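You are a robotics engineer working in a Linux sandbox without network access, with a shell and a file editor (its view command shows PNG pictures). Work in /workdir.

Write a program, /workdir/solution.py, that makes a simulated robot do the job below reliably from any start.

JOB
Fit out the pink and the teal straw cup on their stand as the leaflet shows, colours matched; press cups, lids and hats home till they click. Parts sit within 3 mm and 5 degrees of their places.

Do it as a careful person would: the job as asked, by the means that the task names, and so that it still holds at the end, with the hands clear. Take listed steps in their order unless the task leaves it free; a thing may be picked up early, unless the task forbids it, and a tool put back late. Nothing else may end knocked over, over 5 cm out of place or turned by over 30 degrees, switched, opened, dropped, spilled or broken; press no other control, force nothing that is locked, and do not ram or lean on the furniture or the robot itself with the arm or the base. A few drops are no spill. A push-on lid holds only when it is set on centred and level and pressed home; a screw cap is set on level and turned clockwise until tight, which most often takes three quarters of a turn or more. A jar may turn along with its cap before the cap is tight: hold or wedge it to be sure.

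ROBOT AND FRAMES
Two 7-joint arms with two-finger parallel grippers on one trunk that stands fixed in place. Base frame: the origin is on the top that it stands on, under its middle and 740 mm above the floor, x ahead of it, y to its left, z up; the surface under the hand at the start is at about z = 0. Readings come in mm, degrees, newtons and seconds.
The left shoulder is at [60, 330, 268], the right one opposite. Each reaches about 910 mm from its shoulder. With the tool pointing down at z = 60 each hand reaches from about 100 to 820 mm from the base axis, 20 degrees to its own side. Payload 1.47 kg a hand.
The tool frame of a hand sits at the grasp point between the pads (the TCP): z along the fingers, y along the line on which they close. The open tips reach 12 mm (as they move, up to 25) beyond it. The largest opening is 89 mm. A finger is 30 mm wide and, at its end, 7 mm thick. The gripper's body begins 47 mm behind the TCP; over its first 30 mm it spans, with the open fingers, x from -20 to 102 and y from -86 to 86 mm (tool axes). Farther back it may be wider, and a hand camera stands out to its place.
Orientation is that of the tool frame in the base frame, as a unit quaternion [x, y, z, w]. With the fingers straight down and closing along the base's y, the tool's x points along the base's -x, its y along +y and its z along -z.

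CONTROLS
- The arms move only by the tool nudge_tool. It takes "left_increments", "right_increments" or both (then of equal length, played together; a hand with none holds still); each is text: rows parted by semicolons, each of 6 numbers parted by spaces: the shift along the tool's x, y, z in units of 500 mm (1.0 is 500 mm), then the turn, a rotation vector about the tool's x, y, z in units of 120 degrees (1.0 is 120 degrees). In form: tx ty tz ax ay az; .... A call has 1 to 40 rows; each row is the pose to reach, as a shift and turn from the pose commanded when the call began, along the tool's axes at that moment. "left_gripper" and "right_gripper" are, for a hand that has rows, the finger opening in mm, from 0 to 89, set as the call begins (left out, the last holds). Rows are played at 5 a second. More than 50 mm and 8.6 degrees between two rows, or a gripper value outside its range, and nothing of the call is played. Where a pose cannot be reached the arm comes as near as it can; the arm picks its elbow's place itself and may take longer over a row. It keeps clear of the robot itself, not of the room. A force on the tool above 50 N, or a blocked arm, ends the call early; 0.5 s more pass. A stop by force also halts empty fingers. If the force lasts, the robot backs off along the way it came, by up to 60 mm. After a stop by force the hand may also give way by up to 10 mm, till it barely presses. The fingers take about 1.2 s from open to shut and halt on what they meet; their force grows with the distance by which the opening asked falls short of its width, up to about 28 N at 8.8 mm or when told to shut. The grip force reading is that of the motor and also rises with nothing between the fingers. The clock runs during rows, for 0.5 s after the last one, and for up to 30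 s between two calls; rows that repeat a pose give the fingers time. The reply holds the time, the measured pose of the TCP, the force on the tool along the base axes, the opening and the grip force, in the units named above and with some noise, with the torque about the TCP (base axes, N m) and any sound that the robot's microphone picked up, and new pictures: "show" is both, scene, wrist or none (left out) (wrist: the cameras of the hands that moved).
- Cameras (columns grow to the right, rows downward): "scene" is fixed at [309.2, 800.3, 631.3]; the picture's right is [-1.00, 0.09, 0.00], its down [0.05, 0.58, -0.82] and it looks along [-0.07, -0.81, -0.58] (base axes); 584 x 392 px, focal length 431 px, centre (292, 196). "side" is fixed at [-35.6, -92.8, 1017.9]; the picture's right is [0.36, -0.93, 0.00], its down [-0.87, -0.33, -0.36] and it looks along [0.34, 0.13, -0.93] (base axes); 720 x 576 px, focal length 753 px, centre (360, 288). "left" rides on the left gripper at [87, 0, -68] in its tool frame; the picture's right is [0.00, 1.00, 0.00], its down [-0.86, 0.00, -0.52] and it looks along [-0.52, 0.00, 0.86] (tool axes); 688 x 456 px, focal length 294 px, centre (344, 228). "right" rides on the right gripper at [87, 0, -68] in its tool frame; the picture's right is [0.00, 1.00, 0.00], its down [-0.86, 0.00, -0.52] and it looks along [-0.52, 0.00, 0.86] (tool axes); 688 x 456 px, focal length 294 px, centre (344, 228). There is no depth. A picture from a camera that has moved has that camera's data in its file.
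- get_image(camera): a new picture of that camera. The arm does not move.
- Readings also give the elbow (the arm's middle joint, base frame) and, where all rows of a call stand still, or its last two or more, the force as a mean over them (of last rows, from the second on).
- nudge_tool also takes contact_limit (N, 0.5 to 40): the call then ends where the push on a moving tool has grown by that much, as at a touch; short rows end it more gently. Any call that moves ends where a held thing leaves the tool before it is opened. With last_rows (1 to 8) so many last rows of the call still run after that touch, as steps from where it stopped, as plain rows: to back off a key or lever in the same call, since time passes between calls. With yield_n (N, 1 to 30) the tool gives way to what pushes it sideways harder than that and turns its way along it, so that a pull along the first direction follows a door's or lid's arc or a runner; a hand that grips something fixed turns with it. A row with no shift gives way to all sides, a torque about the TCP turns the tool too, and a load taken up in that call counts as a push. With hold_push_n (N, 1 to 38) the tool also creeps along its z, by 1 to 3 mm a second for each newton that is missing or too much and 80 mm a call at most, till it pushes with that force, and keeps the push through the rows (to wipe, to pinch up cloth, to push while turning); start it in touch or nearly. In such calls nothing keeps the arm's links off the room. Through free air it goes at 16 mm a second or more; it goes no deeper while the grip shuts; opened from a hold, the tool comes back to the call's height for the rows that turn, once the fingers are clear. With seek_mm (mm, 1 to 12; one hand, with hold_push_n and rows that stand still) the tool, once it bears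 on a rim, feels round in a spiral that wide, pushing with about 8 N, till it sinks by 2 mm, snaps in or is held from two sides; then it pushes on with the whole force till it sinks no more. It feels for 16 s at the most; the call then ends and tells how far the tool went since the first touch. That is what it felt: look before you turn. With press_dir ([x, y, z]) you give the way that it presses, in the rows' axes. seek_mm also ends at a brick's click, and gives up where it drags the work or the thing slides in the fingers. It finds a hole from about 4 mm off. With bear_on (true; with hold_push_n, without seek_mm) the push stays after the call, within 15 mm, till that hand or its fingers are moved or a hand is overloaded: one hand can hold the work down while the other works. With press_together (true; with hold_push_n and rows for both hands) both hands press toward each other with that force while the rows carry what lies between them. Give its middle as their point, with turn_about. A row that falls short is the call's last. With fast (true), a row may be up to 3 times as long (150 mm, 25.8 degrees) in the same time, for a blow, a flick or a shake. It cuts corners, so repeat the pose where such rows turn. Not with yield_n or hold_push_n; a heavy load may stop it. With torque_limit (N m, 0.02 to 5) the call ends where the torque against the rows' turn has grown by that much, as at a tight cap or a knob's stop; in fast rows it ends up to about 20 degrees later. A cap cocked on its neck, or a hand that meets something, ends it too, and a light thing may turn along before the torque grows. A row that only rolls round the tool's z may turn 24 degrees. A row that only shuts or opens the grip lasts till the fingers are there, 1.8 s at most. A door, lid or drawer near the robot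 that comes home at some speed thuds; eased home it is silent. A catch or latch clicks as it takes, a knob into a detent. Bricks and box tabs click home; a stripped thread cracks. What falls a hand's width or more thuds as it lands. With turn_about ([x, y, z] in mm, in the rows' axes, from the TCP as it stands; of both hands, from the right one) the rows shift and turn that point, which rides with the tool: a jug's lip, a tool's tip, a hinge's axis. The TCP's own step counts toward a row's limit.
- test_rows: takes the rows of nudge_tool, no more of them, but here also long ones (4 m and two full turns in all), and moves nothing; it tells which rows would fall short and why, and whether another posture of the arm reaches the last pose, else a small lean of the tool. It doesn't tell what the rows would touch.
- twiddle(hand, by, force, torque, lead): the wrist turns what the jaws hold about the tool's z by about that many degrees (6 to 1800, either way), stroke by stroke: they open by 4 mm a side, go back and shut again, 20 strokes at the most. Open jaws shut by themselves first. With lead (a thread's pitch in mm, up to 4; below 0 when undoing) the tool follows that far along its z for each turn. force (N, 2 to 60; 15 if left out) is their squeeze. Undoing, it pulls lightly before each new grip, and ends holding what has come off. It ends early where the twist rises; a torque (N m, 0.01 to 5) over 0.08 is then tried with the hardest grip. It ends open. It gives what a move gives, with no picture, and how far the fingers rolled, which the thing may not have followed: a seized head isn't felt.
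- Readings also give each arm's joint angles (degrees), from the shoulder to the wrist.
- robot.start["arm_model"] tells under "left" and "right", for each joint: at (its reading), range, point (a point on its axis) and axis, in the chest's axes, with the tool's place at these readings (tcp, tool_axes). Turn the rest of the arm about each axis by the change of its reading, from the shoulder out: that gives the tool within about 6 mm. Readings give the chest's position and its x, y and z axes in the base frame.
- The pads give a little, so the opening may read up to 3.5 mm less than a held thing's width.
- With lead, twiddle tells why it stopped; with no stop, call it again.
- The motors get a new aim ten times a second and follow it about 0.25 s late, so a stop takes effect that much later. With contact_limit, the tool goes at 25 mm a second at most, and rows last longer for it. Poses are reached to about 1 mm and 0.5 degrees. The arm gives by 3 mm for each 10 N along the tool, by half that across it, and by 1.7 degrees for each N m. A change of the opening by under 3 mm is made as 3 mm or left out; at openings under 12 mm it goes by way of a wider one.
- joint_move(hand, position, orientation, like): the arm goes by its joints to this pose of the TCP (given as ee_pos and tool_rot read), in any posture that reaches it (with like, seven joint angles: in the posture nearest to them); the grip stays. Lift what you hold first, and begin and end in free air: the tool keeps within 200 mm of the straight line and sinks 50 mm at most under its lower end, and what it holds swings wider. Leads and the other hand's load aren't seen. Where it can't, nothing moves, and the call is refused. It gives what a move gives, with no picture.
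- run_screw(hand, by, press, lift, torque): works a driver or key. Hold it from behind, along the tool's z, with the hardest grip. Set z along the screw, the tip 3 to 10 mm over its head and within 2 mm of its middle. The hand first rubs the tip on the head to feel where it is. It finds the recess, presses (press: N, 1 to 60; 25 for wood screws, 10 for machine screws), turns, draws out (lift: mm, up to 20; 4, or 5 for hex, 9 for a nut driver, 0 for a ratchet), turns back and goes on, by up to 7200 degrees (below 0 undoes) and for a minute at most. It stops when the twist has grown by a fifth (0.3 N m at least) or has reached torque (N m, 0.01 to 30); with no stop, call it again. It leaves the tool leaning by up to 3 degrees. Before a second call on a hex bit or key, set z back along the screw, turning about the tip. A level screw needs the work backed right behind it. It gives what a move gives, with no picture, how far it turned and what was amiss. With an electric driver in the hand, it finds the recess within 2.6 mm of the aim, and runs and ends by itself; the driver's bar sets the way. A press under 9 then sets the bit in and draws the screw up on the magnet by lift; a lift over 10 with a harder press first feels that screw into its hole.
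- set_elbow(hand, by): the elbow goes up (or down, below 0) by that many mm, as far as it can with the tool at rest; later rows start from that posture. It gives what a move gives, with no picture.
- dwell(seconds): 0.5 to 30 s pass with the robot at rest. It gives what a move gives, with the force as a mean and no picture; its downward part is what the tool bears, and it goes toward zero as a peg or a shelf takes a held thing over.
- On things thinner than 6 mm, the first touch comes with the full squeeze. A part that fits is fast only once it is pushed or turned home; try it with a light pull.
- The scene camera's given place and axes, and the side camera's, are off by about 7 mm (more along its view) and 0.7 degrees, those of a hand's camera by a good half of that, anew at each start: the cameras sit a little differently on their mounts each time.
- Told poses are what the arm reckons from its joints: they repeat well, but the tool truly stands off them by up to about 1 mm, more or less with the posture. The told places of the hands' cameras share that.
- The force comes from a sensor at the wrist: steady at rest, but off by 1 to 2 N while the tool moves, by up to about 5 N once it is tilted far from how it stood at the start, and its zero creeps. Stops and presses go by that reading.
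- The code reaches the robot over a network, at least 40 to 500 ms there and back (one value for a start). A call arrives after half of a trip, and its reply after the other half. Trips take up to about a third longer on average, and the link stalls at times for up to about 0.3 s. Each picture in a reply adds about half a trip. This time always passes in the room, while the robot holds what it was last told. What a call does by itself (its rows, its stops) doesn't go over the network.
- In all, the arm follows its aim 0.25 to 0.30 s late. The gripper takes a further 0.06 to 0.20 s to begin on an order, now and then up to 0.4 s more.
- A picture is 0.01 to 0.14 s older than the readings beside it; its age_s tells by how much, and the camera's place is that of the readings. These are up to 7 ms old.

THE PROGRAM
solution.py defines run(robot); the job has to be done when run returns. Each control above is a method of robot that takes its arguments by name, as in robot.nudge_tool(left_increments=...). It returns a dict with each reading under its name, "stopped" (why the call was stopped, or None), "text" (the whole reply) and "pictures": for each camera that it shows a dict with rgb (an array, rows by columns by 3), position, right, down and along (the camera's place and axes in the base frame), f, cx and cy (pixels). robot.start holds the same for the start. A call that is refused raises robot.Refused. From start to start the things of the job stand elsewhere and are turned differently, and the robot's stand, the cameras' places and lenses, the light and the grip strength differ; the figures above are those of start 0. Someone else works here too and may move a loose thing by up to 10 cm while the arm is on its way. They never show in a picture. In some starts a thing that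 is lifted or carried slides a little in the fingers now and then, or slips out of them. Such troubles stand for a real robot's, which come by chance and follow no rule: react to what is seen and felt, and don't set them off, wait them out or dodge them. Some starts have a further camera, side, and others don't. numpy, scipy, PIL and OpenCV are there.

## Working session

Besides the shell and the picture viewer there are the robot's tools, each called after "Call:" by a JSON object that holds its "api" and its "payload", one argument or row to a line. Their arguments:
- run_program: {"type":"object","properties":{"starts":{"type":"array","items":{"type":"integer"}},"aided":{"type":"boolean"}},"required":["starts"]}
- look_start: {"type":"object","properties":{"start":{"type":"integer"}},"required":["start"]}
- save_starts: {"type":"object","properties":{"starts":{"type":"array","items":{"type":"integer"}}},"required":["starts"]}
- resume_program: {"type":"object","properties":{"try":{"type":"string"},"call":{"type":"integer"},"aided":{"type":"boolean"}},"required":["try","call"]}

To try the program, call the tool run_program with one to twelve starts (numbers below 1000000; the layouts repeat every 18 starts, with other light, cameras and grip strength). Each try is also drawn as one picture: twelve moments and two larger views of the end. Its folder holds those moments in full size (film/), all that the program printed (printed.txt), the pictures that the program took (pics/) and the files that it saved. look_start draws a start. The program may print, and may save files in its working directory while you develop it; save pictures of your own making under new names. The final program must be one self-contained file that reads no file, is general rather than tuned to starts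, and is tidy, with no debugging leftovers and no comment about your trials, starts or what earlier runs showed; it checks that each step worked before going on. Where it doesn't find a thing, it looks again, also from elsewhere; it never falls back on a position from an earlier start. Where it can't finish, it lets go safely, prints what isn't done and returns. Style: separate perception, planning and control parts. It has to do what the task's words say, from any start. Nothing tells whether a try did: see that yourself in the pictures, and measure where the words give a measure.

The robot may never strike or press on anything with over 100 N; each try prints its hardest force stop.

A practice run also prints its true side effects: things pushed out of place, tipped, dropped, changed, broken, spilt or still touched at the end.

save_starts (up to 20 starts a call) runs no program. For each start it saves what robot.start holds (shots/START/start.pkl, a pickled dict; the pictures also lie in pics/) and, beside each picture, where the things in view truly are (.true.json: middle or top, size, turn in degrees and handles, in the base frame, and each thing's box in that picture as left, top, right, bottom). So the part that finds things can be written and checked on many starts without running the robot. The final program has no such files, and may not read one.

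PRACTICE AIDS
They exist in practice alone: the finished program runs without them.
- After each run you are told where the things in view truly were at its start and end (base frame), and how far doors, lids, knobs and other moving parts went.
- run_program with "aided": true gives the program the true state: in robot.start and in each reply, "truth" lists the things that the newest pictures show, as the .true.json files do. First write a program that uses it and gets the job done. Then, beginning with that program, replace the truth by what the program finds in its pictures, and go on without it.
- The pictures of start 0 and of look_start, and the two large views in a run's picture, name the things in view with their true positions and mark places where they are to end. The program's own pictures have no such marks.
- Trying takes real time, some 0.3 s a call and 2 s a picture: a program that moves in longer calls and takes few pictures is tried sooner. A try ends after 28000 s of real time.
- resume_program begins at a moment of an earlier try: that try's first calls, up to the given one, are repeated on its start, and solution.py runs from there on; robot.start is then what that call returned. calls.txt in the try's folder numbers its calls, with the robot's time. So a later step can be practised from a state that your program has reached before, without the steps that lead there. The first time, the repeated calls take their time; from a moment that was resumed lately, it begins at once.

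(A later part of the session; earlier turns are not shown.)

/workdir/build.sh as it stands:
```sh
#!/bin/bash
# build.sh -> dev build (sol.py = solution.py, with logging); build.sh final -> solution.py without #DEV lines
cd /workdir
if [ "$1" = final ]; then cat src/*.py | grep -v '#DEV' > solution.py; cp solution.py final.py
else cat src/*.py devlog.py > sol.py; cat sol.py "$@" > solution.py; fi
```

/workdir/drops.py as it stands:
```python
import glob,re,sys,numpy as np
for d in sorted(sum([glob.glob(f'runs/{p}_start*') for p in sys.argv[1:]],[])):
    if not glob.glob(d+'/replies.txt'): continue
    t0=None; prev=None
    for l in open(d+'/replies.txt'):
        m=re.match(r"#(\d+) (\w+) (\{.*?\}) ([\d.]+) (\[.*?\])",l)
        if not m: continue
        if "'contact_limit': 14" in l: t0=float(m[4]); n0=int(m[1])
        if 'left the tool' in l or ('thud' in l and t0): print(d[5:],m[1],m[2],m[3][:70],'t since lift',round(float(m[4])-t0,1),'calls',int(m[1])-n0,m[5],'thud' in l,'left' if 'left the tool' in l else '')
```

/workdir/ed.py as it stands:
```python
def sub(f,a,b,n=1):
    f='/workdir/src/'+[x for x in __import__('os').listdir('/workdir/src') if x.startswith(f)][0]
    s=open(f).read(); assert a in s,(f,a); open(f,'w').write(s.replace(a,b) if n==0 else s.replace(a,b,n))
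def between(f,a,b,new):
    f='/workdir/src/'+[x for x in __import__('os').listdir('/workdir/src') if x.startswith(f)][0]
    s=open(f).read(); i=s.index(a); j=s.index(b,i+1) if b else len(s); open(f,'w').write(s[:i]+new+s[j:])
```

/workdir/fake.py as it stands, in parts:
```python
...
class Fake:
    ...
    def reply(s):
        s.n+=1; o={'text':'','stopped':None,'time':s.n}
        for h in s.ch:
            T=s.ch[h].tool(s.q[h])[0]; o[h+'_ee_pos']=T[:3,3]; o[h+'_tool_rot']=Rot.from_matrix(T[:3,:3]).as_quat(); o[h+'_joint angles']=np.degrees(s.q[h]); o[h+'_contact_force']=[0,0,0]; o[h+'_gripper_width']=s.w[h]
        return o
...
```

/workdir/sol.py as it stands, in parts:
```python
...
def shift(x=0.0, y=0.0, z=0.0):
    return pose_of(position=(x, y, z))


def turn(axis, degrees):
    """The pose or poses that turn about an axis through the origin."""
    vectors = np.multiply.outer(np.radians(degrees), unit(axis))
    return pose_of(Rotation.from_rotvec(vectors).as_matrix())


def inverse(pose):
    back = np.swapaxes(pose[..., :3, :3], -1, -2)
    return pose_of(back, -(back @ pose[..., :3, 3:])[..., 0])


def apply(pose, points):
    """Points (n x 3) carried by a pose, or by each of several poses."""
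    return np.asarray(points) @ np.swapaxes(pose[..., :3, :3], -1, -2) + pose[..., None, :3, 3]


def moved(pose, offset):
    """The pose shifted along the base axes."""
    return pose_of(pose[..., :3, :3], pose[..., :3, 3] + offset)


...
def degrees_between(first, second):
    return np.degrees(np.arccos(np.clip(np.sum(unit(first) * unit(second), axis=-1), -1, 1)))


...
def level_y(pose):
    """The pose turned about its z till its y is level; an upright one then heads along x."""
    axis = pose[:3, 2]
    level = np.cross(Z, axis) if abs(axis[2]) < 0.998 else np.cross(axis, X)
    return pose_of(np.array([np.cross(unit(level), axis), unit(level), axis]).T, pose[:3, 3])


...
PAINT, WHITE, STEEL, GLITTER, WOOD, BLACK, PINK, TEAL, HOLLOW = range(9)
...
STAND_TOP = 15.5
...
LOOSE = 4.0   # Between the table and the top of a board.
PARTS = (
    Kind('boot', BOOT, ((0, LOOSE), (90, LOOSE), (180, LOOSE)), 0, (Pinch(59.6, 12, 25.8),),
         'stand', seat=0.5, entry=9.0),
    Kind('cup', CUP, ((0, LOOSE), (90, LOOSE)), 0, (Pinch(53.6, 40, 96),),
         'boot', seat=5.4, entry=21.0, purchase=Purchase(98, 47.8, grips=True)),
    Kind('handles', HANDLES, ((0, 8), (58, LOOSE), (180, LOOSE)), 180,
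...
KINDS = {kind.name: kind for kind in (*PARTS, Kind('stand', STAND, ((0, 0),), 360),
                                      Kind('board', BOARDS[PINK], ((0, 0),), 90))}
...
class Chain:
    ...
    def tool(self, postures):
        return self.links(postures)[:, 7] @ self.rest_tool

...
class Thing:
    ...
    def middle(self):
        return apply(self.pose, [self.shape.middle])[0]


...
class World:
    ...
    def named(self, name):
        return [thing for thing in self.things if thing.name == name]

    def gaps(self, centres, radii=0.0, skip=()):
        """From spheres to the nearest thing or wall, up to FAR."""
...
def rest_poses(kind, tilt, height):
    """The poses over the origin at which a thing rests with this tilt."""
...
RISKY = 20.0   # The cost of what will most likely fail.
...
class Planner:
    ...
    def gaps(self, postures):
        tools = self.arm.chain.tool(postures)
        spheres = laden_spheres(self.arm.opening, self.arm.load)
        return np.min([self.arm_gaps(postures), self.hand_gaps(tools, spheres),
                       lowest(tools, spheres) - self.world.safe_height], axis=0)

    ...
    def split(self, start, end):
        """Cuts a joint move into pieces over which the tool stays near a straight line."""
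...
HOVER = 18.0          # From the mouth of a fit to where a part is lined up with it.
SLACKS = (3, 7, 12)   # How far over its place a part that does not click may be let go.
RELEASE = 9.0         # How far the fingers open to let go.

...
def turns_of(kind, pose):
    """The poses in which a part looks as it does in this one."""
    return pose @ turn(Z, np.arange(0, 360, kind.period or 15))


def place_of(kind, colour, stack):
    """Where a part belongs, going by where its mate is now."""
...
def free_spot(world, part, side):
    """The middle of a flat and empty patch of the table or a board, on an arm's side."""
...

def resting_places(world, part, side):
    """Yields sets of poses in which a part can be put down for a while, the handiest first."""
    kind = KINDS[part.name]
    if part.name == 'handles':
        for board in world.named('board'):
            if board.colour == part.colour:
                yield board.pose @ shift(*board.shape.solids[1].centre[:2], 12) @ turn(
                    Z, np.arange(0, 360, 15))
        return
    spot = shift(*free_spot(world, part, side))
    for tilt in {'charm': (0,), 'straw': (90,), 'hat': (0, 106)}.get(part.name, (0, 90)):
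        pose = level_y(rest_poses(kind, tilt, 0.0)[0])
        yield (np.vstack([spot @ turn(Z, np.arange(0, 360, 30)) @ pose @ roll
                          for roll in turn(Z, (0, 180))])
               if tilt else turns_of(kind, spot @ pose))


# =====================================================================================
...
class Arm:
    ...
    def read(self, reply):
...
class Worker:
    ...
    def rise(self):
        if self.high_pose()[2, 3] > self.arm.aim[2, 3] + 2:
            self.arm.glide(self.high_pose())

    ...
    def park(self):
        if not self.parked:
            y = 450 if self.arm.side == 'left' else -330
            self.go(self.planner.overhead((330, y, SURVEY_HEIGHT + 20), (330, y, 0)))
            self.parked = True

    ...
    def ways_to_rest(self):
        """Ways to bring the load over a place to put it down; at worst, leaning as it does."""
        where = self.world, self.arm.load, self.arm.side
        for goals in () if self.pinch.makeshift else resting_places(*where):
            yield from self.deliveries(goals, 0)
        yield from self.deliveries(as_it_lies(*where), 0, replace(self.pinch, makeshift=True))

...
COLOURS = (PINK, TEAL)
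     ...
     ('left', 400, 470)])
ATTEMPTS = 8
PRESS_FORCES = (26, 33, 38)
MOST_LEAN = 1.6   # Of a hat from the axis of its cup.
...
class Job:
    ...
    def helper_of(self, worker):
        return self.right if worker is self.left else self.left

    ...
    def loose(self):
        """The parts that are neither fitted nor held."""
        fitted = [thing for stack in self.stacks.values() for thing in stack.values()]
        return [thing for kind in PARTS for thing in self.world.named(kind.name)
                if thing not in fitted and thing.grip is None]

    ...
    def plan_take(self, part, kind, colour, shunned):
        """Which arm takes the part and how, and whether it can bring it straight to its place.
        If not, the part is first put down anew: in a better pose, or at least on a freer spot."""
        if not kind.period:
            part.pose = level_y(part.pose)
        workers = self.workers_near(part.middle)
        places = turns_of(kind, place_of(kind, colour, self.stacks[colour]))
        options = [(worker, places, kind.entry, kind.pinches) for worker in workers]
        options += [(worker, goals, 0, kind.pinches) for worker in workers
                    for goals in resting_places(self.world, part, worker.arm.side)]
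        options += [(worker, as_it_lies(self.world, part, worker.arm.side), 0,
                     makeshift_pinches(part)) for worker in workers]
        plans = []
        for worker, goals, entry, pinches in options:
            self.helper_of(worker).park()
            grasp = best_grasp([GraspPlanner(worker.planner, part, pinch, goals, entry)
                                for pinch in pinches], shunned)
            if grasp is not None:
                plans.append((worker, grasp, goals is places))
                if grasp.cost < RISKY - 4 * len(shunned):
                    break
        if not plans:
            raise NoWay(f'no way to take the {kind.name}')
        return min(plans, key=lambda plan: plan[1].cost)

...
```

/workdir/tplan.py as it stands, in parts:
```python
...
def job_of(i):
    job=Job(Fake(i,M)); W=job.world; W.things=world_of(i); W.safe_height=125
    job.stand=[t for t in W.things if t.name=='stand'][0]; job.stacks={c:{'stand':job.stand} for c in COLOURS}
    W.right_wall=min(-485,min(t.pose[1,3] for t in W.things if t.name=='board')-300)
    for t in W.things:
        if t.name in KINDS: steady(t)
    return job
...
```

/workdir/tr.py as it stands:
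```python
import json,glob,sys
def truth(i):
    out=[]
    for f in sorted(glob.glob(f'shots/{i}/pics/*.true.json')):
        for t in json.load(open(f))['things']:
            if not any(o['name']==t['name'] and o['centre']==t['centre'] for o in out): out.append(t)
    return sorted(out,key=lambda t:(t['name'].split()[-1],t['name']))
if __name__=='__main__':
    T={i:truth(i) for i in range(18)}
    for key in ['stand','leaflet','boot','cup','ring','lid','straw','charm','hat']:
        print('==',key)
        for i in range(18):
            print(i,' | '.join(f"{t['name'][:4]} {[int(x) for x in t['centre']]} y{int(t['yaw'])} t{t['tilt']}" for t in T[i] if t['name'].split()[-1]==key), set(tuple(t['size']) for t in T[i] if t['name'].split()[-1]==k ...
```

```bash
cd /workdir && python3 drops.py 013 014 015 016 017 018 019 020 021 022 023 028 2>&1 | cut -c1-200 | head -50; grep -c . runs/029_start20*/dev.txt; for s in 200 201 202 203 204 205 206 207; do echo == $s; grep -E 'DROP|search|strays|END|EXC' runs/029_start$s/dev.txt | cut -c1-130 | head -14; done
```

```text
014_start16 168 nudge_tool {'right_increments': '6 rows to [-0.0, 0.0, -44.1, 0.0, 0.0, 0.0]'} t since lift 65.3 calls 36 [276.2, 115.0, 168.3] False left
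016_start109 166 nudge_tool {'left_increments': '4 rows to [0.0, 0.0, -91.2, 0.0, 0.0, 0.0]'} t since lift 0.6 calls 1 [331.0, 403.3, 161.6] False left
018_start133 546 joint_move {'hand': 'left'} t since lift 6.6 calls 5 [452.2, 103.9, 361.0] True left
018_start139 351 joint_move {'hand': 'left'} t since lift 3.0 calls 2 [315.8, 132.4, 225.9] True left
023_start133 75 nudge_tool {'left_increments': '10 rows to [-25.0, -0.0, -43.3, -0.0, -0.0, 0.0]' t since lift 0.0 calls 0 [191.7, 256.1, 84.7] False left
023_start133 461 joint_move {'hand': 'left'} t since lift 4.9 calls 3 [317.2, 125.1, 353.8] True left
023_start138 532 joint_move {'hand': 'left'} t since lift 4.3 calls 5 [464.1, 69.8, 255.8] True left
028_start181 492 nudge_tool {'left_increments': '16 rows to [-0.2, 0.0, 61.0, -0.0, -0.0, 0.0]', ' t since lift 37.2 calls 18 [393.1, 31.7, 185.5] False left
028_start184 625 nudge_tool {'left_increments': '2 rows to [0.0, 0.0, 0.0, 0.0, 0.0, 0.0]', 'left_ t since lift 61.8 calls 32 [274.8, 81.9, 213.1] True 
028_start194 482 joint_move {'hand': 'left'} t since lift 8.9 calls 7 [412.4, -33.9, 277.8] True left
028_start194 483 dwell {'seconds': 0.5} t since lift 10.2 calls 8 [413.7, -33.7, 278.6] True 
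028_start194 484 nudge_tool {'right_increments': '2 rows to [0.0, 0.0, 0.0, 0.0, 0.0, 0.0]', 'righ t since lift 12.0 calls 9 [357.5, -301.8, 296.7] True 
runs/029_start200/dev.txt:213
runs/029_start201/dev.txt:150
runs/029_start202/dev.txt:229
runs/029_start203/dev.txt:249
runs/029_start204/dev.txt:209
runs/029_start205/dev.txt:346
runs/029_start206/dev.txt:39
runs/029_start207/dev.txt:242
== 200
#24 search 16 16
#24 search []
#121 search [('cup', 6)] <cupp [297.5, -354.2, 33.8] t88.6 h-92>
#154 PRACTICE DROP <cupp [348.1, 27.7, 117.3] t0.6 h-17>
#362 PRACTICE DROP <handlest [341.2, -107.7, 175.4] t0.4 h-93>
#394 search [('handles', 7)]
#394 strays <handlest [341.7, -109.2, 99.8] t0.7 h95>
#594 PRACTICE DROP <charm [364.0, -110.9, 247.2] t8.4 h30>
#629 search [('charm', None)] <charm [420.1, -80.7, 4.8] t0.3 h13>
#629 strays
#630 END cpu 425
== 201
#26 search 16 16
#26 search []
#120 search [('cup', 6)] <cupp [322.2, -349.0, 33.7] t89.5 h80>
#247 PRACTICE DROP <handlesp [380.0, -44.6, 193.7] t1.5 h158>
#280 search [('handles', 6)] <handlesp [401.8, -97.9, 30.5] t179.4 h176>
#280 strays
#436 END cpu 814
== 202
#26 search 16 16
#26 search []
#169 PRACTICE DROP <cupp [303.3, -60.4, 207.7] t0.2 h45>
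#203 search [('cup', 6)] <cupp [305.5, -52.5, 63.7] t3.8 h-2>
#203 strays
#322 search [('cup', 7)] <cupt [361.6, 353.9, 33.9] t89.1 h-36>
#322 strays
#487 PRACTICE DROP <handlesp [326.5, -83.3, 181.2] t14.9 h83>
#521 search [('handles', 6)] <handlesp [366.1, -125.3, 34.8] t170.0 h172>
#521 strays
#670 END cpu 879
== 203
#25 search 16 15
#25 search [('hat', 7)] <hatt [413.3, 431.4, 14.0] t107.6 h146>
#41 PRACTICE DROP <bootp [381.3, 170.1, 163.2] t0.3 h-92>
#74 search [('boot', 6)]
#74 strays <bootp [380.9, 169.9, 28.8] t0.6 h5>
#240 PRACTICE DROP <cupt [378.9, 34.8, 117.5] t0.7 h-137>
#650 PRACTICE DROP <hatt [374.9, 33.9, 227.2] t0.5 h-122>
#717 search [('hat', 7)]
#717 strays
#746 search [('hat', 7)]
#746 strays
#772 search [('hat', 7)]
#772 strays
#801 search [('hat', 7)]
== 204
#26 search 16 16
#26 search []
#80 PRACTICE DROP <boott [257.9, -51.4, 163.1] t0.2 h-109>
#116 search [('boot', 7)]
#116 strays <boott [259.0, -51.5, 29.1] t0.5 h1>
#221 PRACTICE DROP <cupt [268.8, 73.8, 224.5] t70.7 h-166>
#253 search [('cup', 7)] <cupt [268.1, 52.3, 58.3] t0.4 h-5>
#253 strays
#476 PRACTICE DROP <strawp [394.0, -59.9, 246.1] t0.7 h56>
#512 search [('straw', 6)]
#512 strays
#538 search [('straw', 6)]
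#538 strays
#567 search [('straw', 6)]
== 205
#24 search 16 16
#24 search []
#77 PRACTICE DROP <boott [198.8, 125.6, 161.7] t3.2 h18>
#112 search [('boot', 7), ('cup', 7)] <boott [197.9, 163.7, 13.0] t0.6 h-10> <cupt [270.4, 365.9, 32.7] t89.6 h53>
#112 strays
#411 PRACTICE DROP <handlest [168.9, 14.7, 137.2] t0.4 h19>
#446 search [('handles', 7)]
#446 strays <handlest [167.7, 14.2, 100.4] t0.3 h20>
#496 PRACTICE DROP <lidp [309.9, 12.3, 164.3] t2.9 h4>
#531 search [('lid', 6)] <lidp [322.3, -17.7, 11.2] t16.3 h6>
#531 strays
#991 END cpu 443
== 206
#24 search 16 16
#24 search []
#49 PRACTICE DROP <bootp [353.4, -21.3, 55.5] t0.3 h11>
#85 search [('boot', 6), ('cup', 6)] <cupp [325.6, -332.4, 34.8] t89.1 h45> <bootp [316.7, -323.0, 14.6] t178.2 h-7>
#85 strays
#86 END cpu 170
== 207
#25 search 16 16
#25 search []
#303 PRACTICE DROP <handlest [360.8, 126.1, 136.0] t0.2 h91>
#340 search [('handles', 7)]
#340 strays <handlest [361.0, 126.1, 99.9] t0.4 h92>
#436 PRACTICE DROP <lidt [361.0, 125.3, 163.0] t0.6 h-44>
#468 search [('lid', 7)]
#468 strays <lidt [360.8, 125.6, 137.9] t0.1 h-2>
#638 PRACTICE DROP <charm [360.9, 126.1, 217.6] t0.1 h-28>
#674 search [('charm', None)]
#674 strays
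#700 search [('charm', None)]
#700 strays
#729 search [('charm', None)]
```

```bash
cd /workdir/runs/029_start205 && awk -F'[# ]' '$2>=490 && $2<=640' dev.txt | grep -v "still <[^l]" | cut -c1-250; cat printed.txt | head -20
```

```text
#496 PRACTICE DROP <lidp [309.9, 12.3, 164.3] t2.9 h4>
#499 TROUBLE Mishap('slipped out (practice)')
#531 still <lidt [271.2, 297.2, 17.3] t0.0 h-1> <lidt [271.0, 298.0, 17.2] t0.0 h-1> [0.83/256]
#531 search [('lid', 6)] <lidp [322.3, -17.7, 11.2] t16.3 h6>
#531 strays
#532 === GRASP <lidp [322.3, -17.7, 11.2] t16.3 h-69>  cost 3.1 w56.8 open75 lean 9/8 grip [-5.7, -0.0, 27.7] cpu 260
#536 still <lidp [322.3, -17.7, 11.2] t16.3 h-69> <lidp [322.2, -18.1, 11.5] t18.6 h-70> [0.79/108]
#539 still <lidp [322.2, -18.1, 11.5] t18.6 h-70> <lidp [322.3, -17.9, 11.6] t17.5 h-70> [0.67/160]
#539 still <lidp [322.3, -17.9, 11.6] t17.5 h-70> <lidp [322.2, -18.0, 11.7] t17.6 h-71> [0.72/263]
#550 held [-0.46, -0.12, -0.98, -0.32, 0.54, -0.1] [0.45/149] true [295.0, 60.0, 167.0] t179 y174.0
#556 held [-0.53, 0.23, -1.32, -0.3, 0.57, -0.0] [0.43/254] true [295.0, 60.0, 167.0] t179 y174.0
#556 lineup <lidp [294.7, 60.5, 161.0] t0.9 h-26> true [295.0, 60.0, 167.0] t179 y174.0 [0.43/253] [0.71/779] [0.61/401] <cupp [295.3, 60.0, 78.3] t0.5 h64> true [295.0, 60.0, 78.0] t0 y-25.0
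#559 felt 1.0
#562 pushed 0.6 False
#568 result <lidp [294.9, 60.1, 138.6] t0.5 h-26> true [295.0, 59.0, 144.0] t180 y174.0 off [-1.31, 0.0, 2.12, 0.16, 0.47, -0.0] [0.51/276]
#593 === GRASP <lidt [271.0, 298.0, 17.2] t0.0 h-0>  cost 3.4 w56.8 open75 lean 22/22 grip [-12.5, -0.0, 28.5] cpu 282
#597 still <lidt [271.0, 298.0, 17.2] t0.0 h-0> <lidt [271.5, 296.9, 17.2] t0.0 h0> [0.97/110]
#600 still <lidt [271.5, 296.9, 17.2] t0.0 h0> <lidt [271.6, 297.0, 17.3] t0.0 h0> [0.91/142]
#600 still <lidt [271.6, 297.0, 17.3] t0.0 h0> <lidt [271.5, 296.9, 17.3] t0.0 h0> [0.93/252]
#611 held [-1.03, -1.38, -1.5, -0.33, 0.78, -0.01] [0.46/150] true [168.0, 15.0, 162.0] t0 y-174.0
#618 held [0.58, -0.66, 0.3, -0.42, -0.53, 0.05] [0.42/242] true [168.0, 15.0, 162.0] t0 y-174.0
#618 lineup <lidt [168.3, 13.7, 163.0] t0.6 h-85> true [168.0, 15.0, 162.0] t0 y-174.0 [0.40/247] [0.63/704] [0.50/338] <cupt [168.3, 13.8, 77.9] t0.2 h154> true [168.0, 14.0, 78.0] t0 y8.0
#621 felt 2.1
#624 pushed 1.2 True
#630 result <lidt [166.9, 14.7, 137.0] t0.4 h-85> true [167.0, 15.0, 136.0] t0 y-174.0 off [0.1, 1.36, 0.37, -0.43, -0.06, 0.0] [0.61/268]
#631 === GRASP <strawp [383.2, -309.8, 92.8] t0.1 h0>  cost 2.0 w8 open26 lean 0/0 grip [0.0, 0.0, 157.9] cpu 297
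[(np.str_('boot'), np.str_('mid'), 0.4342153784931828), (np.str_('handles'), np.str_('hover'), 0.9642108584478155), (np.str_('lid'), np.str_('mid'), 0.8470881267866543)]
No click was heard from the pink lid.
Stopped: the charm does not sit right. Not done: pink charm, teal charm, pink hat, teal hat.
```

```bash
cd /workdir && cat tplan.py fake.py ed.py; sed -n 1,151p src/25_robot.py | grep -n "def \|^[A-Z_]* =" 
```

```text
"""offline grasp planning over the truth of all layouts"""
from dv import *
from tr import truth
from fake import Fake
import sys
def world_of(i):
    T=truth(i); things=[]
    for t in T:
        x=from_truth(t)
        if x is not None:
            if t['tilt']>1: x.pose=shift(*t['centre'])@turn(Z,t['yaw'])@turn(X,t['tilt'])@shift(*-x.shape.middle)
            things.append(x)
    for c,side in ((PINK,1),(TEAL,-1)):
        st=[t for t in things if t.name=='straw' and t.colour==c][0]; ch=min([t for t in things if t.name=='charm'],key=lambda t:np.linalg.norm(t.middle-st.middle))
        d=st.middle-ch.middle; yaw=np.degrees(np.arctan2(d[1],d[0])-np.arctan2(-90*side,180))
        things.append(Thing('board',BOARDS[c],shift(*st.middle[:2],0)@turn(Z,yaw)@shift(-90,90*side),c))
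    l=([t for t in T if 'leaflet' in t['name']]+[{'centre':[560,0,133],'yaw':-90}])[0]
    things.append(Thing('leaflet',LEAFLET,shift(*l['centre'])@turn(Z,wrapped(l['yaw'],90))@turn(Y,-62)@shift(-150)))
    return things
def job_of(i):
    job=Job(Fake(i,M)); W=job.world; W.things=world_of(i); W.safe_height=125
    job.stand=[t for t in W.things if t.name=='stand'][0]; job.stacks={c:{'stand':job.stand} for c in COLOURS}
    W.right_wall=min(-485,min(t.pose[1,3] for t in W.things if t.name=='board')-300)
    for t in W.things:
        if t.name in KINDS: steady(t)
    return job
if __name__=='__main__':
  only=[a for a in sys.argv[1:] if not a.isdigit()]
  for i in [int(a) for a in sys.argv[1:] if a.isdigit()]:
    job=job_of(i); out=[]
    for kind in PARTS:
        for c in COLOURS:
            ps=[p for p in job.loose() if p.name==kind.name and p.colour in (c,None)]
            if not ps: continue
            part=job.part_for(kind,c); t0=time.time()
            if not only or kind.name in only:
              try:
                w,g,direct=job.plan_take(part,kind,c,[])
                out.append(f"{kind.name}{COLOUR_NAMES[c][0]}:{w.arm.side[0]}{'' if direct else ' REGRASP'} c{g.cost:.1f} p{degrees_between(g.hold[:3,2],-Z):.0f} w{g.pinch.width:.0f} z{(g.hold@shift(z=tip_depth(g.pinch.width)))[2,3]:.0f} {'FLIP' if g.way.last_posture[5]<0.15 else ''} {time.time()-t0:.0f}s")
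              except NoWay as e: out.append(f'{kind.name}{COLOUR_NAMES[c][0]}: NOWAY {part.middle.round()} t{degrees_between(part.pose[:3,2],Z):.0f} {time.time()-t0:.0f}s')
            part.pose=place_of(kind,c,job.stacks[c]); job.stacks[c][kind.name]=part
    print(i,' | '.join(out),flush=True)
import pickle,numpy as np,sys,time
from scipy.spatial.transform import Rotation as Rot
class Fake:
    """kinematic stand-in"""
    class Refused(Exception): pass
    def __init__(s,i,M):
        s.M=M; s.start=pickle.load(open(f'shots/{i}/start.pkl','rb')); s.ch={h:M.Chain(s.start['arm_model'][h],s.start['chest position'],h) for h in('left','right')}
        s.q={h:s.ch[h].rest.copy() for h in s.ch}; s.w={h:88.7 for h in s.ch}; s.n=0
    def reply(s):
        s.n+=1; o={'text':'','stopped':None,'time':s.n}
        for h in s.ch:
            T=s.ch[h].tool(s.q[h])[0]; o[h+'_ee_pos']=T[:3,3]; o[h+'_tool_rot']=Rot.from_matrix(T[:3,:3]).as_quat(); o[h+'_joint angles']=np.degrees(s.q[h]); o[h+'_contact_force']=[0,0,0]; o[h+'_gripper_width']=s.w[h]
        return o
    def joint_move(s,hand,position,orientation,like): s.q[hand]=np.radians(like); return s.reply()
    def dwell(s,seconds): return s.reply()
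    def get_image(s,camera): return {'pictures':s.start['pictures']}
    def nudge_tool(s,**k):
        for h in s.ch:
            if h+'_increments' in k:
                T=s.ch[h].tool(s.q[h])[0]
                for row in k[h+'_increments'].split(';'):
                    r=np.array(row.split(),float); G=T@s.M.pose_of(Rot.from_rotvec(r[3:]*120,degrees=True).as_matrix(),r[:3]*500)
                    s.q[h]=s.ch[h].solve(s.q[h][None],G[None],10)[0][0]
                s.w[h]=k.get(h+'_gripper',s.w[h])
        return s.reply()
if __name__=='__main__':
    import solution as M
    for i in sys.argv[1:]:
        t=time.time(); M.run(Fake(int(i),M)); print('==',i,time.time()-t)
def sub(f,a,b,n=1):
    f='/workdir/src/'+[x for x in __import__('os').listdir('/workdir/src') if x.startswith(f)][0]
    s=open(f).read(); assert a in s,(f,a); open(f,'w').write(s.replace(a,b) if n==0 else s.replace(a,b,n))
def between(f,a,b,new):
    f='/workdir/src/'+[x for x in __import__('os').listdir('/workdir/src') if x.startswith(f)][0]
    s=open(f).read(); i=s.index(a); j=s.index(b,i+1) if b else len(s); open(f,'w').write(s[:i]+new+s[j:])
4:FULL_OPENING = 89.0
6:CAMERA_MOUNT = pose_of(np.array([Y, unit([-0.8558, 0, -0.5173]), unit([-0.5173, 0, 0.8558])]).T,
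8:PALM_SPHERES = np.array([
12:FOOT_SPHERES = np.array([(0, 0, 60, 80), (0, 0, 140, 68), (0, 0, 216, 61)])   # Under a shoulder.
13:MAST_SPHERES = np.array([(55, 0, 70, 42), (0, 0, 45, 55), (-60, 0, 70, 45)]
17:OPEN_FINGER_TIPS = Shape(*(block(x_range, sorted(side * np.array(y_range)), z_range, BLACK)
23:def tip_depth(opening):
28:def finger_spheres(opening):
40:def hand_spheres(opening):
44:def coarse_hand(opening):
51:def carried(pose, spheres):
58:    def __init__(self, model, chest, side):
69:    def link_spheres(self):
92:    def links(self, postures):
103:    def tool(self, postures):
106:    def sphere_centres(self, links):
110:    def solve(self, postures, targets, rounds, hold_swivel=False):
130:    def solutions(self, targets, swivels):
149:    def joint_room(self, postures):
```

```bash
cd /workdir && python3 - <<'E'
from ed import *
# handles may be put down on their side
between('55',"def resting_places(",None,'''def resting_places(world, part, side):
    """Yields sets of poses in which a part can be put down for a while, the handiest first."""
    kind = KINDS[part.name]
    for board in world.named('board'):
        if part.name == 'handles' and board.colour == part.colour:
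            post = board.pose @ shift(*board.shape.solids[1].centre[:2], 12)
            yield post @ turn(Z, np.arange(0, 360, 15))
    spot = shift(*free_spot(world, part, side))
    for tilt in PUT_DOWN_TILTS.get(part.name, (0, 90)):
        pose = rest_poses(kind, tilt, 0.0)[0]
        if not tilt:
            yield turns_of(kind, spot @ pose)
            continue
        pose = pose if kind.period else level_y(pose)
        yield np.vstack([spot @ turn(Z, np.arange(0, 360, 30)) @ pose @ roll
                         for roll in turn(Z, (0, 180))])
''')
sub('55',"RELEASE = 9.0 ","PUT_DOWN_TILTS = {'handles': (58, 95), 'straw': (90,), 'charm': (0,), 'hat': (0, 106)}\nRELEASE = 9.0 ")
E
./build.sh; cat > tdrop.py <<'E'
"""offline: can a part that fell somewhere along its way be brought to its place?"""
from tplan import *
M.note=lambda *a:0
def scene(seed,name):
    r=np.random.default_rng(seed); i=int(r.integers(18)); job=job_of(i); colour=COLOURS[r.integers(2)]; W=job.world
    for kind,c in product(PARTS,COLOURS):
        ps=[p for p in job.loose() if p.name==kind.name and p.colour in (c,None)]
        if not ps: return None
        part=min(ps,key=lambda p:p.pose[1,3]*(1 if c==PINK else -1)); place=place_of(kind,c,job.stacks[c])
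        if kind.name==name and c==colour: break
        part.pose=place; job.stacks[c][kind.name]=part
    rests=[t for t,h in kind.rests if h==LOOSE]+([180] if name=='cup' else [])+([0] if name=='handles' else []); start=part.middle
    for _ in range(200):
        u=r.uniform(0.2,1); xy=start[:2]*(1-u)+place[:2,3]*u+r.normal(0,35,2); tilt=r.choice(rests)
        poses=rest_poses(kind,tilt,0.0); pose=turn(Z,r.uniform(0,360))@poses[0]
        for h in (0,8,STAND_TOP):
            part.pose=shift(*xy,h)@pose; pts=apply(part.pose,kind.shape.edges.point); g=W.gaps(pts+Z*0.5,skip=(part,))
            if g.min()>0 and (g[pts[:,2]<h+1]<2).all(): return job,part,kind,colour,i,tilt,h
def solve(job,part,kind,colour):
    out=[]
    for _ in range(4):
        t0=time.time()
        try: w,g,direct=job.plan_take(part,kind,colour,[])
        except NoWay: return out+[f'NOWAY {time.time()-t0:.0f}s'],False
        out.append(f"{w.arm.side[0]} c{g.cost:.0f} p{degrees_between(g.hold[:3,2],-Z):.0f} w{g.pinch.width:.0f}{'m'*g.pinch.makeshift} {time.time()-t0:.0f}s")
        if direct: return out,g.cost<RISKY
        a=w.arm; job.robot.q[a.side]=g.way.last_posture; job.robot.w[a.side]=g.pinch.width; a.read(job.robot.reply()); a.aim=a.pose; a.opening=g.pinch.width
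        w.pinch=g.pinch; part.grip=inverse(a.pose)@part.pose; a.load=part; w.parked=False; w.rise()
        way=next(iter(w.ways_to_rest()),None)
        if way is None: return out+['NO REST'],False
        part.pose=moved(way.tool@part.grip,-Z*HOVER); part.grip=None; a.load=None; job.robot.q[a.side]=way.posture; a.read(job.robot.reply()); a.aim=a.pose
        t=degrees_between(part.pose[:3,2],Z); out.append(f'-> t{t:.0f}')
        if kind.name=='handles' and 80<t<110:
            part.pose=shift(*part.middle[:2],apply(part.pose,kind.shape.edges.point)[:,2].min())@turn(Z,np.degrees(np.arctan2(*part.pose[1::-1,2]))+90)@rest_poses(kind,58,0.0)[0]
    return out+['LOOP'],False
if __name__=='__main__':
    for name in sys.argv[1].split(','):
        for seed in ([int(a) for a in sys.argv[2].split(',')] if ',' in sys.argv[2] else range(int(sys.argv[2]),int(sys.argv[3]))):
            s=scene(seed,name)
            if s is None: continue
            job,part,kind,colour,i,tilt,h=s; where=apply(inverse(job.stand.pose),[part.middle])[0][:2].round(); at=part.middle[:2].round()
            out,ok=solve(job,part,kind,colour)
            print('ok  ' if ok else 'FAIL',name,seed,f'L{i} t{tilt} h{h}',at,'stand',where,*out,flush=True)
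E
(timeout 570 python3 tdrop.py handles 0 12 > a.txt 2>&1 &  timeout 570 python3 tdrop.py charm 0 30 > b.txt 2>&1; wait); cat a.txt b.txt
```

```text
ok   handles 0 L15 t0 h8 [378. 275.] stand [ -53. -212.] l c4 p0 w58 2s
ok   handles 1 L8 t180 h0 [301.  71.] stand [ -9. -88.] l c15 p135 w8 86s -> t95 l c12 p45 w58 8s
ok   handles 2 L15 t0 h0 [385. -31.] stand [-45.  94.] r c3 p8 w58 1s
ok   handles 3 L14 t0 h0 [185.  61.] stand [-73.  74.] l c5 p30 w58 3s
ok   handles 4 L13 t180 h0 [367. 115.] stand [ -58. -123.] l c16 p150 w8 106s -> t95 l c12 p45 w58 6s
ok   handles 5 L12 t180 h0 [429.  59.] stand [-54.  91.] l c17 p150 w8 44s -> t95 l c12 p45 w58 6s
ok   handles 6 L8 t0 h8 [297. 138.] stand [  -0. -154.] l c3 p0 w58 1s
ok   handles 7 L17 t180 h0 [310. 111.] stand [-43. -94.] l c15 p135 w8 105s -> t95 l c13 p45 w58 7s
ok   handles 8 L12 t0 h0 [453. -18.] stand [ 23. 115.] r c3 p0 w58 1s
ok   charm 0 L15 t0 h0 [274. 212.] stand [  54. -155.] l c8 p0 w38 2s
ok   charm 1 L8 t0 h8 [235. 196.] stand [  66. -207.] l c9 p0 w38 10s
ok   charm 2 L15 t0 h8 [ 296. -153.] stand [ 51. 211.] r c6 p0 w38 2s
ok   charm 3 L14 t0 h8 [ 188. -218.] stand [  29. -186.] r c13 p22 w42 16s
ok   charm 4 L13 t0 h0 [183. 126.] stand [ 126. -121.] l c8 p0 w38 2s
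FAIL charm 5 L12 t0 h0 [256.  78.] stand [-73. -82.] NOWAY 12s
ok   charm 6 L8 t0 h0 [139. 111.] stand [ 155. -116.] l c8 p0 w38 4s
ok   charm 7 L17 t0 h0 [330. 146.] stand [-80. -77.] l c17 p45 w42 2s
ok   charm 8 L12 t0 h0 [257. -74.] stand [ 79. -81.] r c17 p45 w42 1s
ok   charm 9 L7 t0 h0 [121. 218.] stand [  45. -207.] l c18 p30 w42 11s
ok   charm 10 L13 t0 h8 [274. 219.] stand [  41. -221.] l c8 p0 w38 1s
ok   charm 11 L2 t0 h8 [ 292. -217.] stand [179. -44.] r c7 p0 w38 1s
ok   charm 12 L11 t0 h0 [197. -97.] stand [-110.  -88.] r c11 p8 w38 4s
ok   charm 13 L16 t0 h8 [279. 258.] stand [-194.   65.] l c9 p0 w38 9s
ok   charm 14 L2 t0 h0 [219. -30.] stand [  -4. -126.] r c6 p0 w38 2s
ok   charm 15 L16 t0 h8 [286. 251.] stand [-186.   69.] l c8 p0 w38 2s
ok   charm 16 L9 t0 h8 [346. 261.] stand [202.  12.] l c6 p0 w38 1s
ok   charm 17 L13 t0 h0 [228. 106.] stand [  80. -105.] l c7 p0 w38 2s
ok   charm 18 L16 t0 h0 [231.  18.] stand [  3. -80.] r c5 p0 w38 1s
ok   charm 19 L10 t0 h0 [378.  33.] stand [-36.  81.] l c9 p8 w38 1s
ok   charm 20 L16 t0 h0 [248. -31.] stand [ 54. -84.] r c12 p8 w38 2s
ok   charm 21 L5 t0 h0 [270. 202.] stand [ -96. -111.] l c8 p0 w38 1s
ok   charm 22 L13 t0 h8 [ 239. -187.] stand [ 48. 187.] r c9 p0 w38 9s
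ok   charm 23 L0 t0 h0 [262. 164.] stand [46. 94.] l c8 p0 w38 3s
ok   charm 24 L6 t0 h8 [ 279. -167.] stand [ 40. 114.] r c6 p0 w38 2s
ok   charm 25 L9 t0 h8 [ 251. -254.] stand [-311.  115.] r c12 p8 w38 14s
ok   charm 26 L15 t0 h8 [297. -66.] stand [ 46. 123.] r c5 p0 w38 1s
ok   charm 27 L0 t0 h0 [271. 177.] stand [ 58. 105.] l c9 p0 w38 4s
ok   charm 28 L11 t0 h0 [293. 124.] stand [50. 93.] l c14 p8 w42 3s
ok   charm 29 L16 t0 h0 [247. -25.] stand [ 48. -83.] r c11 p8 w38 3s
```

```bash
cd /workdir && python3 - <<'E'
from ed import *
sub('80',"""        for worker, goals, entry, pinches in options:
            self.helper_of(worker).park()
""","""        for worker, goals, entry, pinches in options:
            if degrees_between(goals[:, :3, 2], part.pose[:3, 2]).min() > MOST_TURN:
                continue
            self.helper_of(worker).park()
""")
sub('80',"ATTEMPTS = 8\n","ATTEMPTS = 12\nMOST_TURN = 115   # Degrees by which a part can be tipped over in one hold.\n")
E
./build.sh; (python3 tdrop.py hat,straw,cup 0 20 > a.txt 2>&1 &  python3 tdrop.py lid,boot 0 20 > b.txt 2>&1; wait); cat a.txt b.txt
```

```text
Still running in the background as job /tmp/bash_jobs.1000/c4047d11fc46 (pid 9681).
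```

```bash
cd /workdir && cat a.txt b.txt | cut -c1-150
```

```text
ok   hat 0 L15 t0 h8 [262. 279.] stand [  63. -223.] l c9 p15 w19 6s
ok   hat 1 L8 t106 h8 [219. 119.] stand [  76. -130.] l c6 p60 w19 7s
ok   hat 2 L15 t70 h8 [338. -76.] stand [  5. 136.] r c5 p30 w19 9s
ok   hat 3 L14 t0 h8 [ 282. -265.] stand [ 134. -196.] r c8 p8 w19 6s
ok   hat 4 L13 t70 h8 [281. 163.] stand [  31. -165.] l c5 p30 w19 8s
ok   hat 5 L12 t106 h15.5 [313.  13.] stand [ -8. -25.] r c17 p158 w20m 16s -> t106 r c7 p75 w19 7s
ok   hat 6 L8 t70 h0 [129. 154.] stand [ 169. -159.] l c6 p22 w19 8s
ok   hat 7 L17 t0 h8 [330. 263.] stand [-197.  -90.] l c7 p0 w19 6s
ok   hat 8 L12 t70 h0 [ 369. -150.] stand [155.  31.] r c18 p15 w19 13s -> t0 r c7 p0 w19 6s
ok   hat 9 L7 t70 h0 [ 95. 260.] stand [  56. -255.] l c31 p55 w29m 357s -> t70 l c6 p45 w19 9s
ok   hat 10 L13 t106 h0 [189. 233.] stand [ 128. -228.] l c8 p75 w19 8s
ok   hat 11 L2 t0 h8 [ 218. -243.] stand [ 209. -117.] r c10 p22 w19 6s
ok   hat 12 L11 t106 h8 [ 298. -174.] stand [ -37. -192.] r c6 p60 w19 7s
ok   hat 13 L16 t70 h8 [231. 214.] stand [-175.    3.] l c8 p15 w19 10s
ok   hat 14 L2 t70 h0 [243. -76.] stand [  41. -100.] r c5 p30 w19 6s
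ok   hat 15 L16 t70 h0 [378.  87.] stand [ 2. 83.] l c6 p60 w19 8s
ok   hat 16 L9 t0 h0 [238. 203.] stand [146. 120.] l c12 p8 w19 6s
ok   hat 17 L13 t0 h0 [195. 193.] stand [ 118. -189.] l c10 p15 w19 6s
ok   hat 18 L16 t106 h8 [ 259. -226.] stand [ 236. -157.] r c10 p75 w19 8s
ok   hat 19 L10 t106 h0 [374.  36.] stand [-34.  77.] l c11 p75 w19 5s
ok   straw 0 L15 t90 h8 [347. 348.] stand [ -26. -287.] l c14 p90 w8 14s
FAIL straw 1 L8 t90 h8 [375. 266.] stand [ -69. -287.] NOWAY 10s
ok   straw 2 L15 t90 h8 [ 397. -203.] stand [-47. 266.] r c14 p90 w8 13s
ok   straw 3 L14 t90 h8 [ 299. -269.] stand [ 152. -194.] r c12 p90 w8 14s
ok   lid 0 L15 t0 h0 [326. 231.] stand [   1. -171.] l c3 p8 w57 4s
ok   lid 1 L8 t180 h0 [265.  71.] stand [ 27. -85.] l c11 p135 w57 5s -> t90 l c7 p60 w57 10s
ok   lid 2 L15 t90 h8 [ 340. -111.] stand [  5. 171.] r c6 p45 w57 10s
ok   lid 3 L14 t0 h0 [ 200. -143.] stand [  14. -111.] r c4 p15 w57 8s
ok   lid 4 L13 t90 h0 [331. 120.] stand [ -22. -126.] l c6 p60 w57 6s
ok   lid 5 L12 t90 h8 [308. 165.] stand [-160.  -30.] l c12 p90 w57 7s
ok   lid 6 L8 t90 h0 [184.  95.] stand [ 110. -104.] l c5 p30 w57 7s
ok   lid 7 L17 t90 h0 [310.  84.] stand [-17. -92.] l c8 p90 w57 9s
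ok   lid 8 L12 t90 h8 [ 317. -192.] stand [197. -21.] r c7 p75 w57 8s
ok   lid 9 L7 t180 h0 [162. 113.] stand [ 41. -94.] l c13 p135 w57 6s -> t90 l c10 p90 w57 10s
ok   lid 10 L13 t90 h0 [288.  79.] stand [ 18. -82.] l c12 p90 w57 7s
FAIL lid 11 L2 t0 h15.5 [373. -33.] stand [-8. 28.] NOWAY 70s
ok   lid 12 L11 t180 h8 [ 328. -242.] stand [ -30. -266.] r c10 p135 w57 7s -> t90 r c8 p90 w57 11s
ok   lid 13 L16 t90 h8 [313. 263.] stand [-184.   98.] l c7 p75 w57 9s
ok   lid 14 L2 t90 h0 [261. -50.] stand [ 14. -84.] r c7 p60 w57 12s
ok   lid 15 L16 t90 h0 [403.  72.] stand [27. 99.] l c7 p75 w57 11s
ok   lid 16 L9 t0 h8 [299. 277.] stand [219.  58.] l c3 p8 w57 4s
ok   lid 17 L13 t0 h0 [283. 123.] stand [  26. -125.] l c3 p8 w57 2s
ok   lid 18 L16 t180 h8 [ 339. -157.] stand [207. -56.] r c10 p135 w57 10s -> t90 r c8 p60 w57 13s
ok   lid 19 L10 t90 h0 [332.  -6.] stand [ 17. 108.] r c7 p90 w57 10s
ok   boot 0 L15 t0 h0 [269. 190.] stand [  60. -133.] l c4 p22 w60 24s
ok   boot 1 L8 t90 h0 [205.  64.] stand [ 86. -74.] l c10 p75 w60 26s
ok   boot 2 L15 t180 h15.5 [337.  61.] stand [-1. -0.] l c9 p135 w60 15s -> t90 l c6 p45 w60 26s
ok   boot 3 L14 t0 h0 [ 188. -136.] stand [  -0. -109.] r c5 p30 w60 33s
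ok   boot 4 L13 t90 h0 [301. 101.] stand [   6. -105.] l c9 p45 w60 24s
ok   boot 5 L12 t0 h0 [231.  35.] stand [ -30. -107.] l c3 p0 w60 1s
ok   boot 6 L8 t90 h0 [117.  59.] stand [174. -63.] l c6 p45 w60 28s
ok   boot 7 L17 t180 h0 [305. 139.] stand [ -71. -102.] l c9 p120 w60 12s -> t90 l c10 p75 w60 24s
ok   boot 8 L12 t0 h0 [229. -36.] stand [  41. -109.] r c3 p0 w60 1s
```

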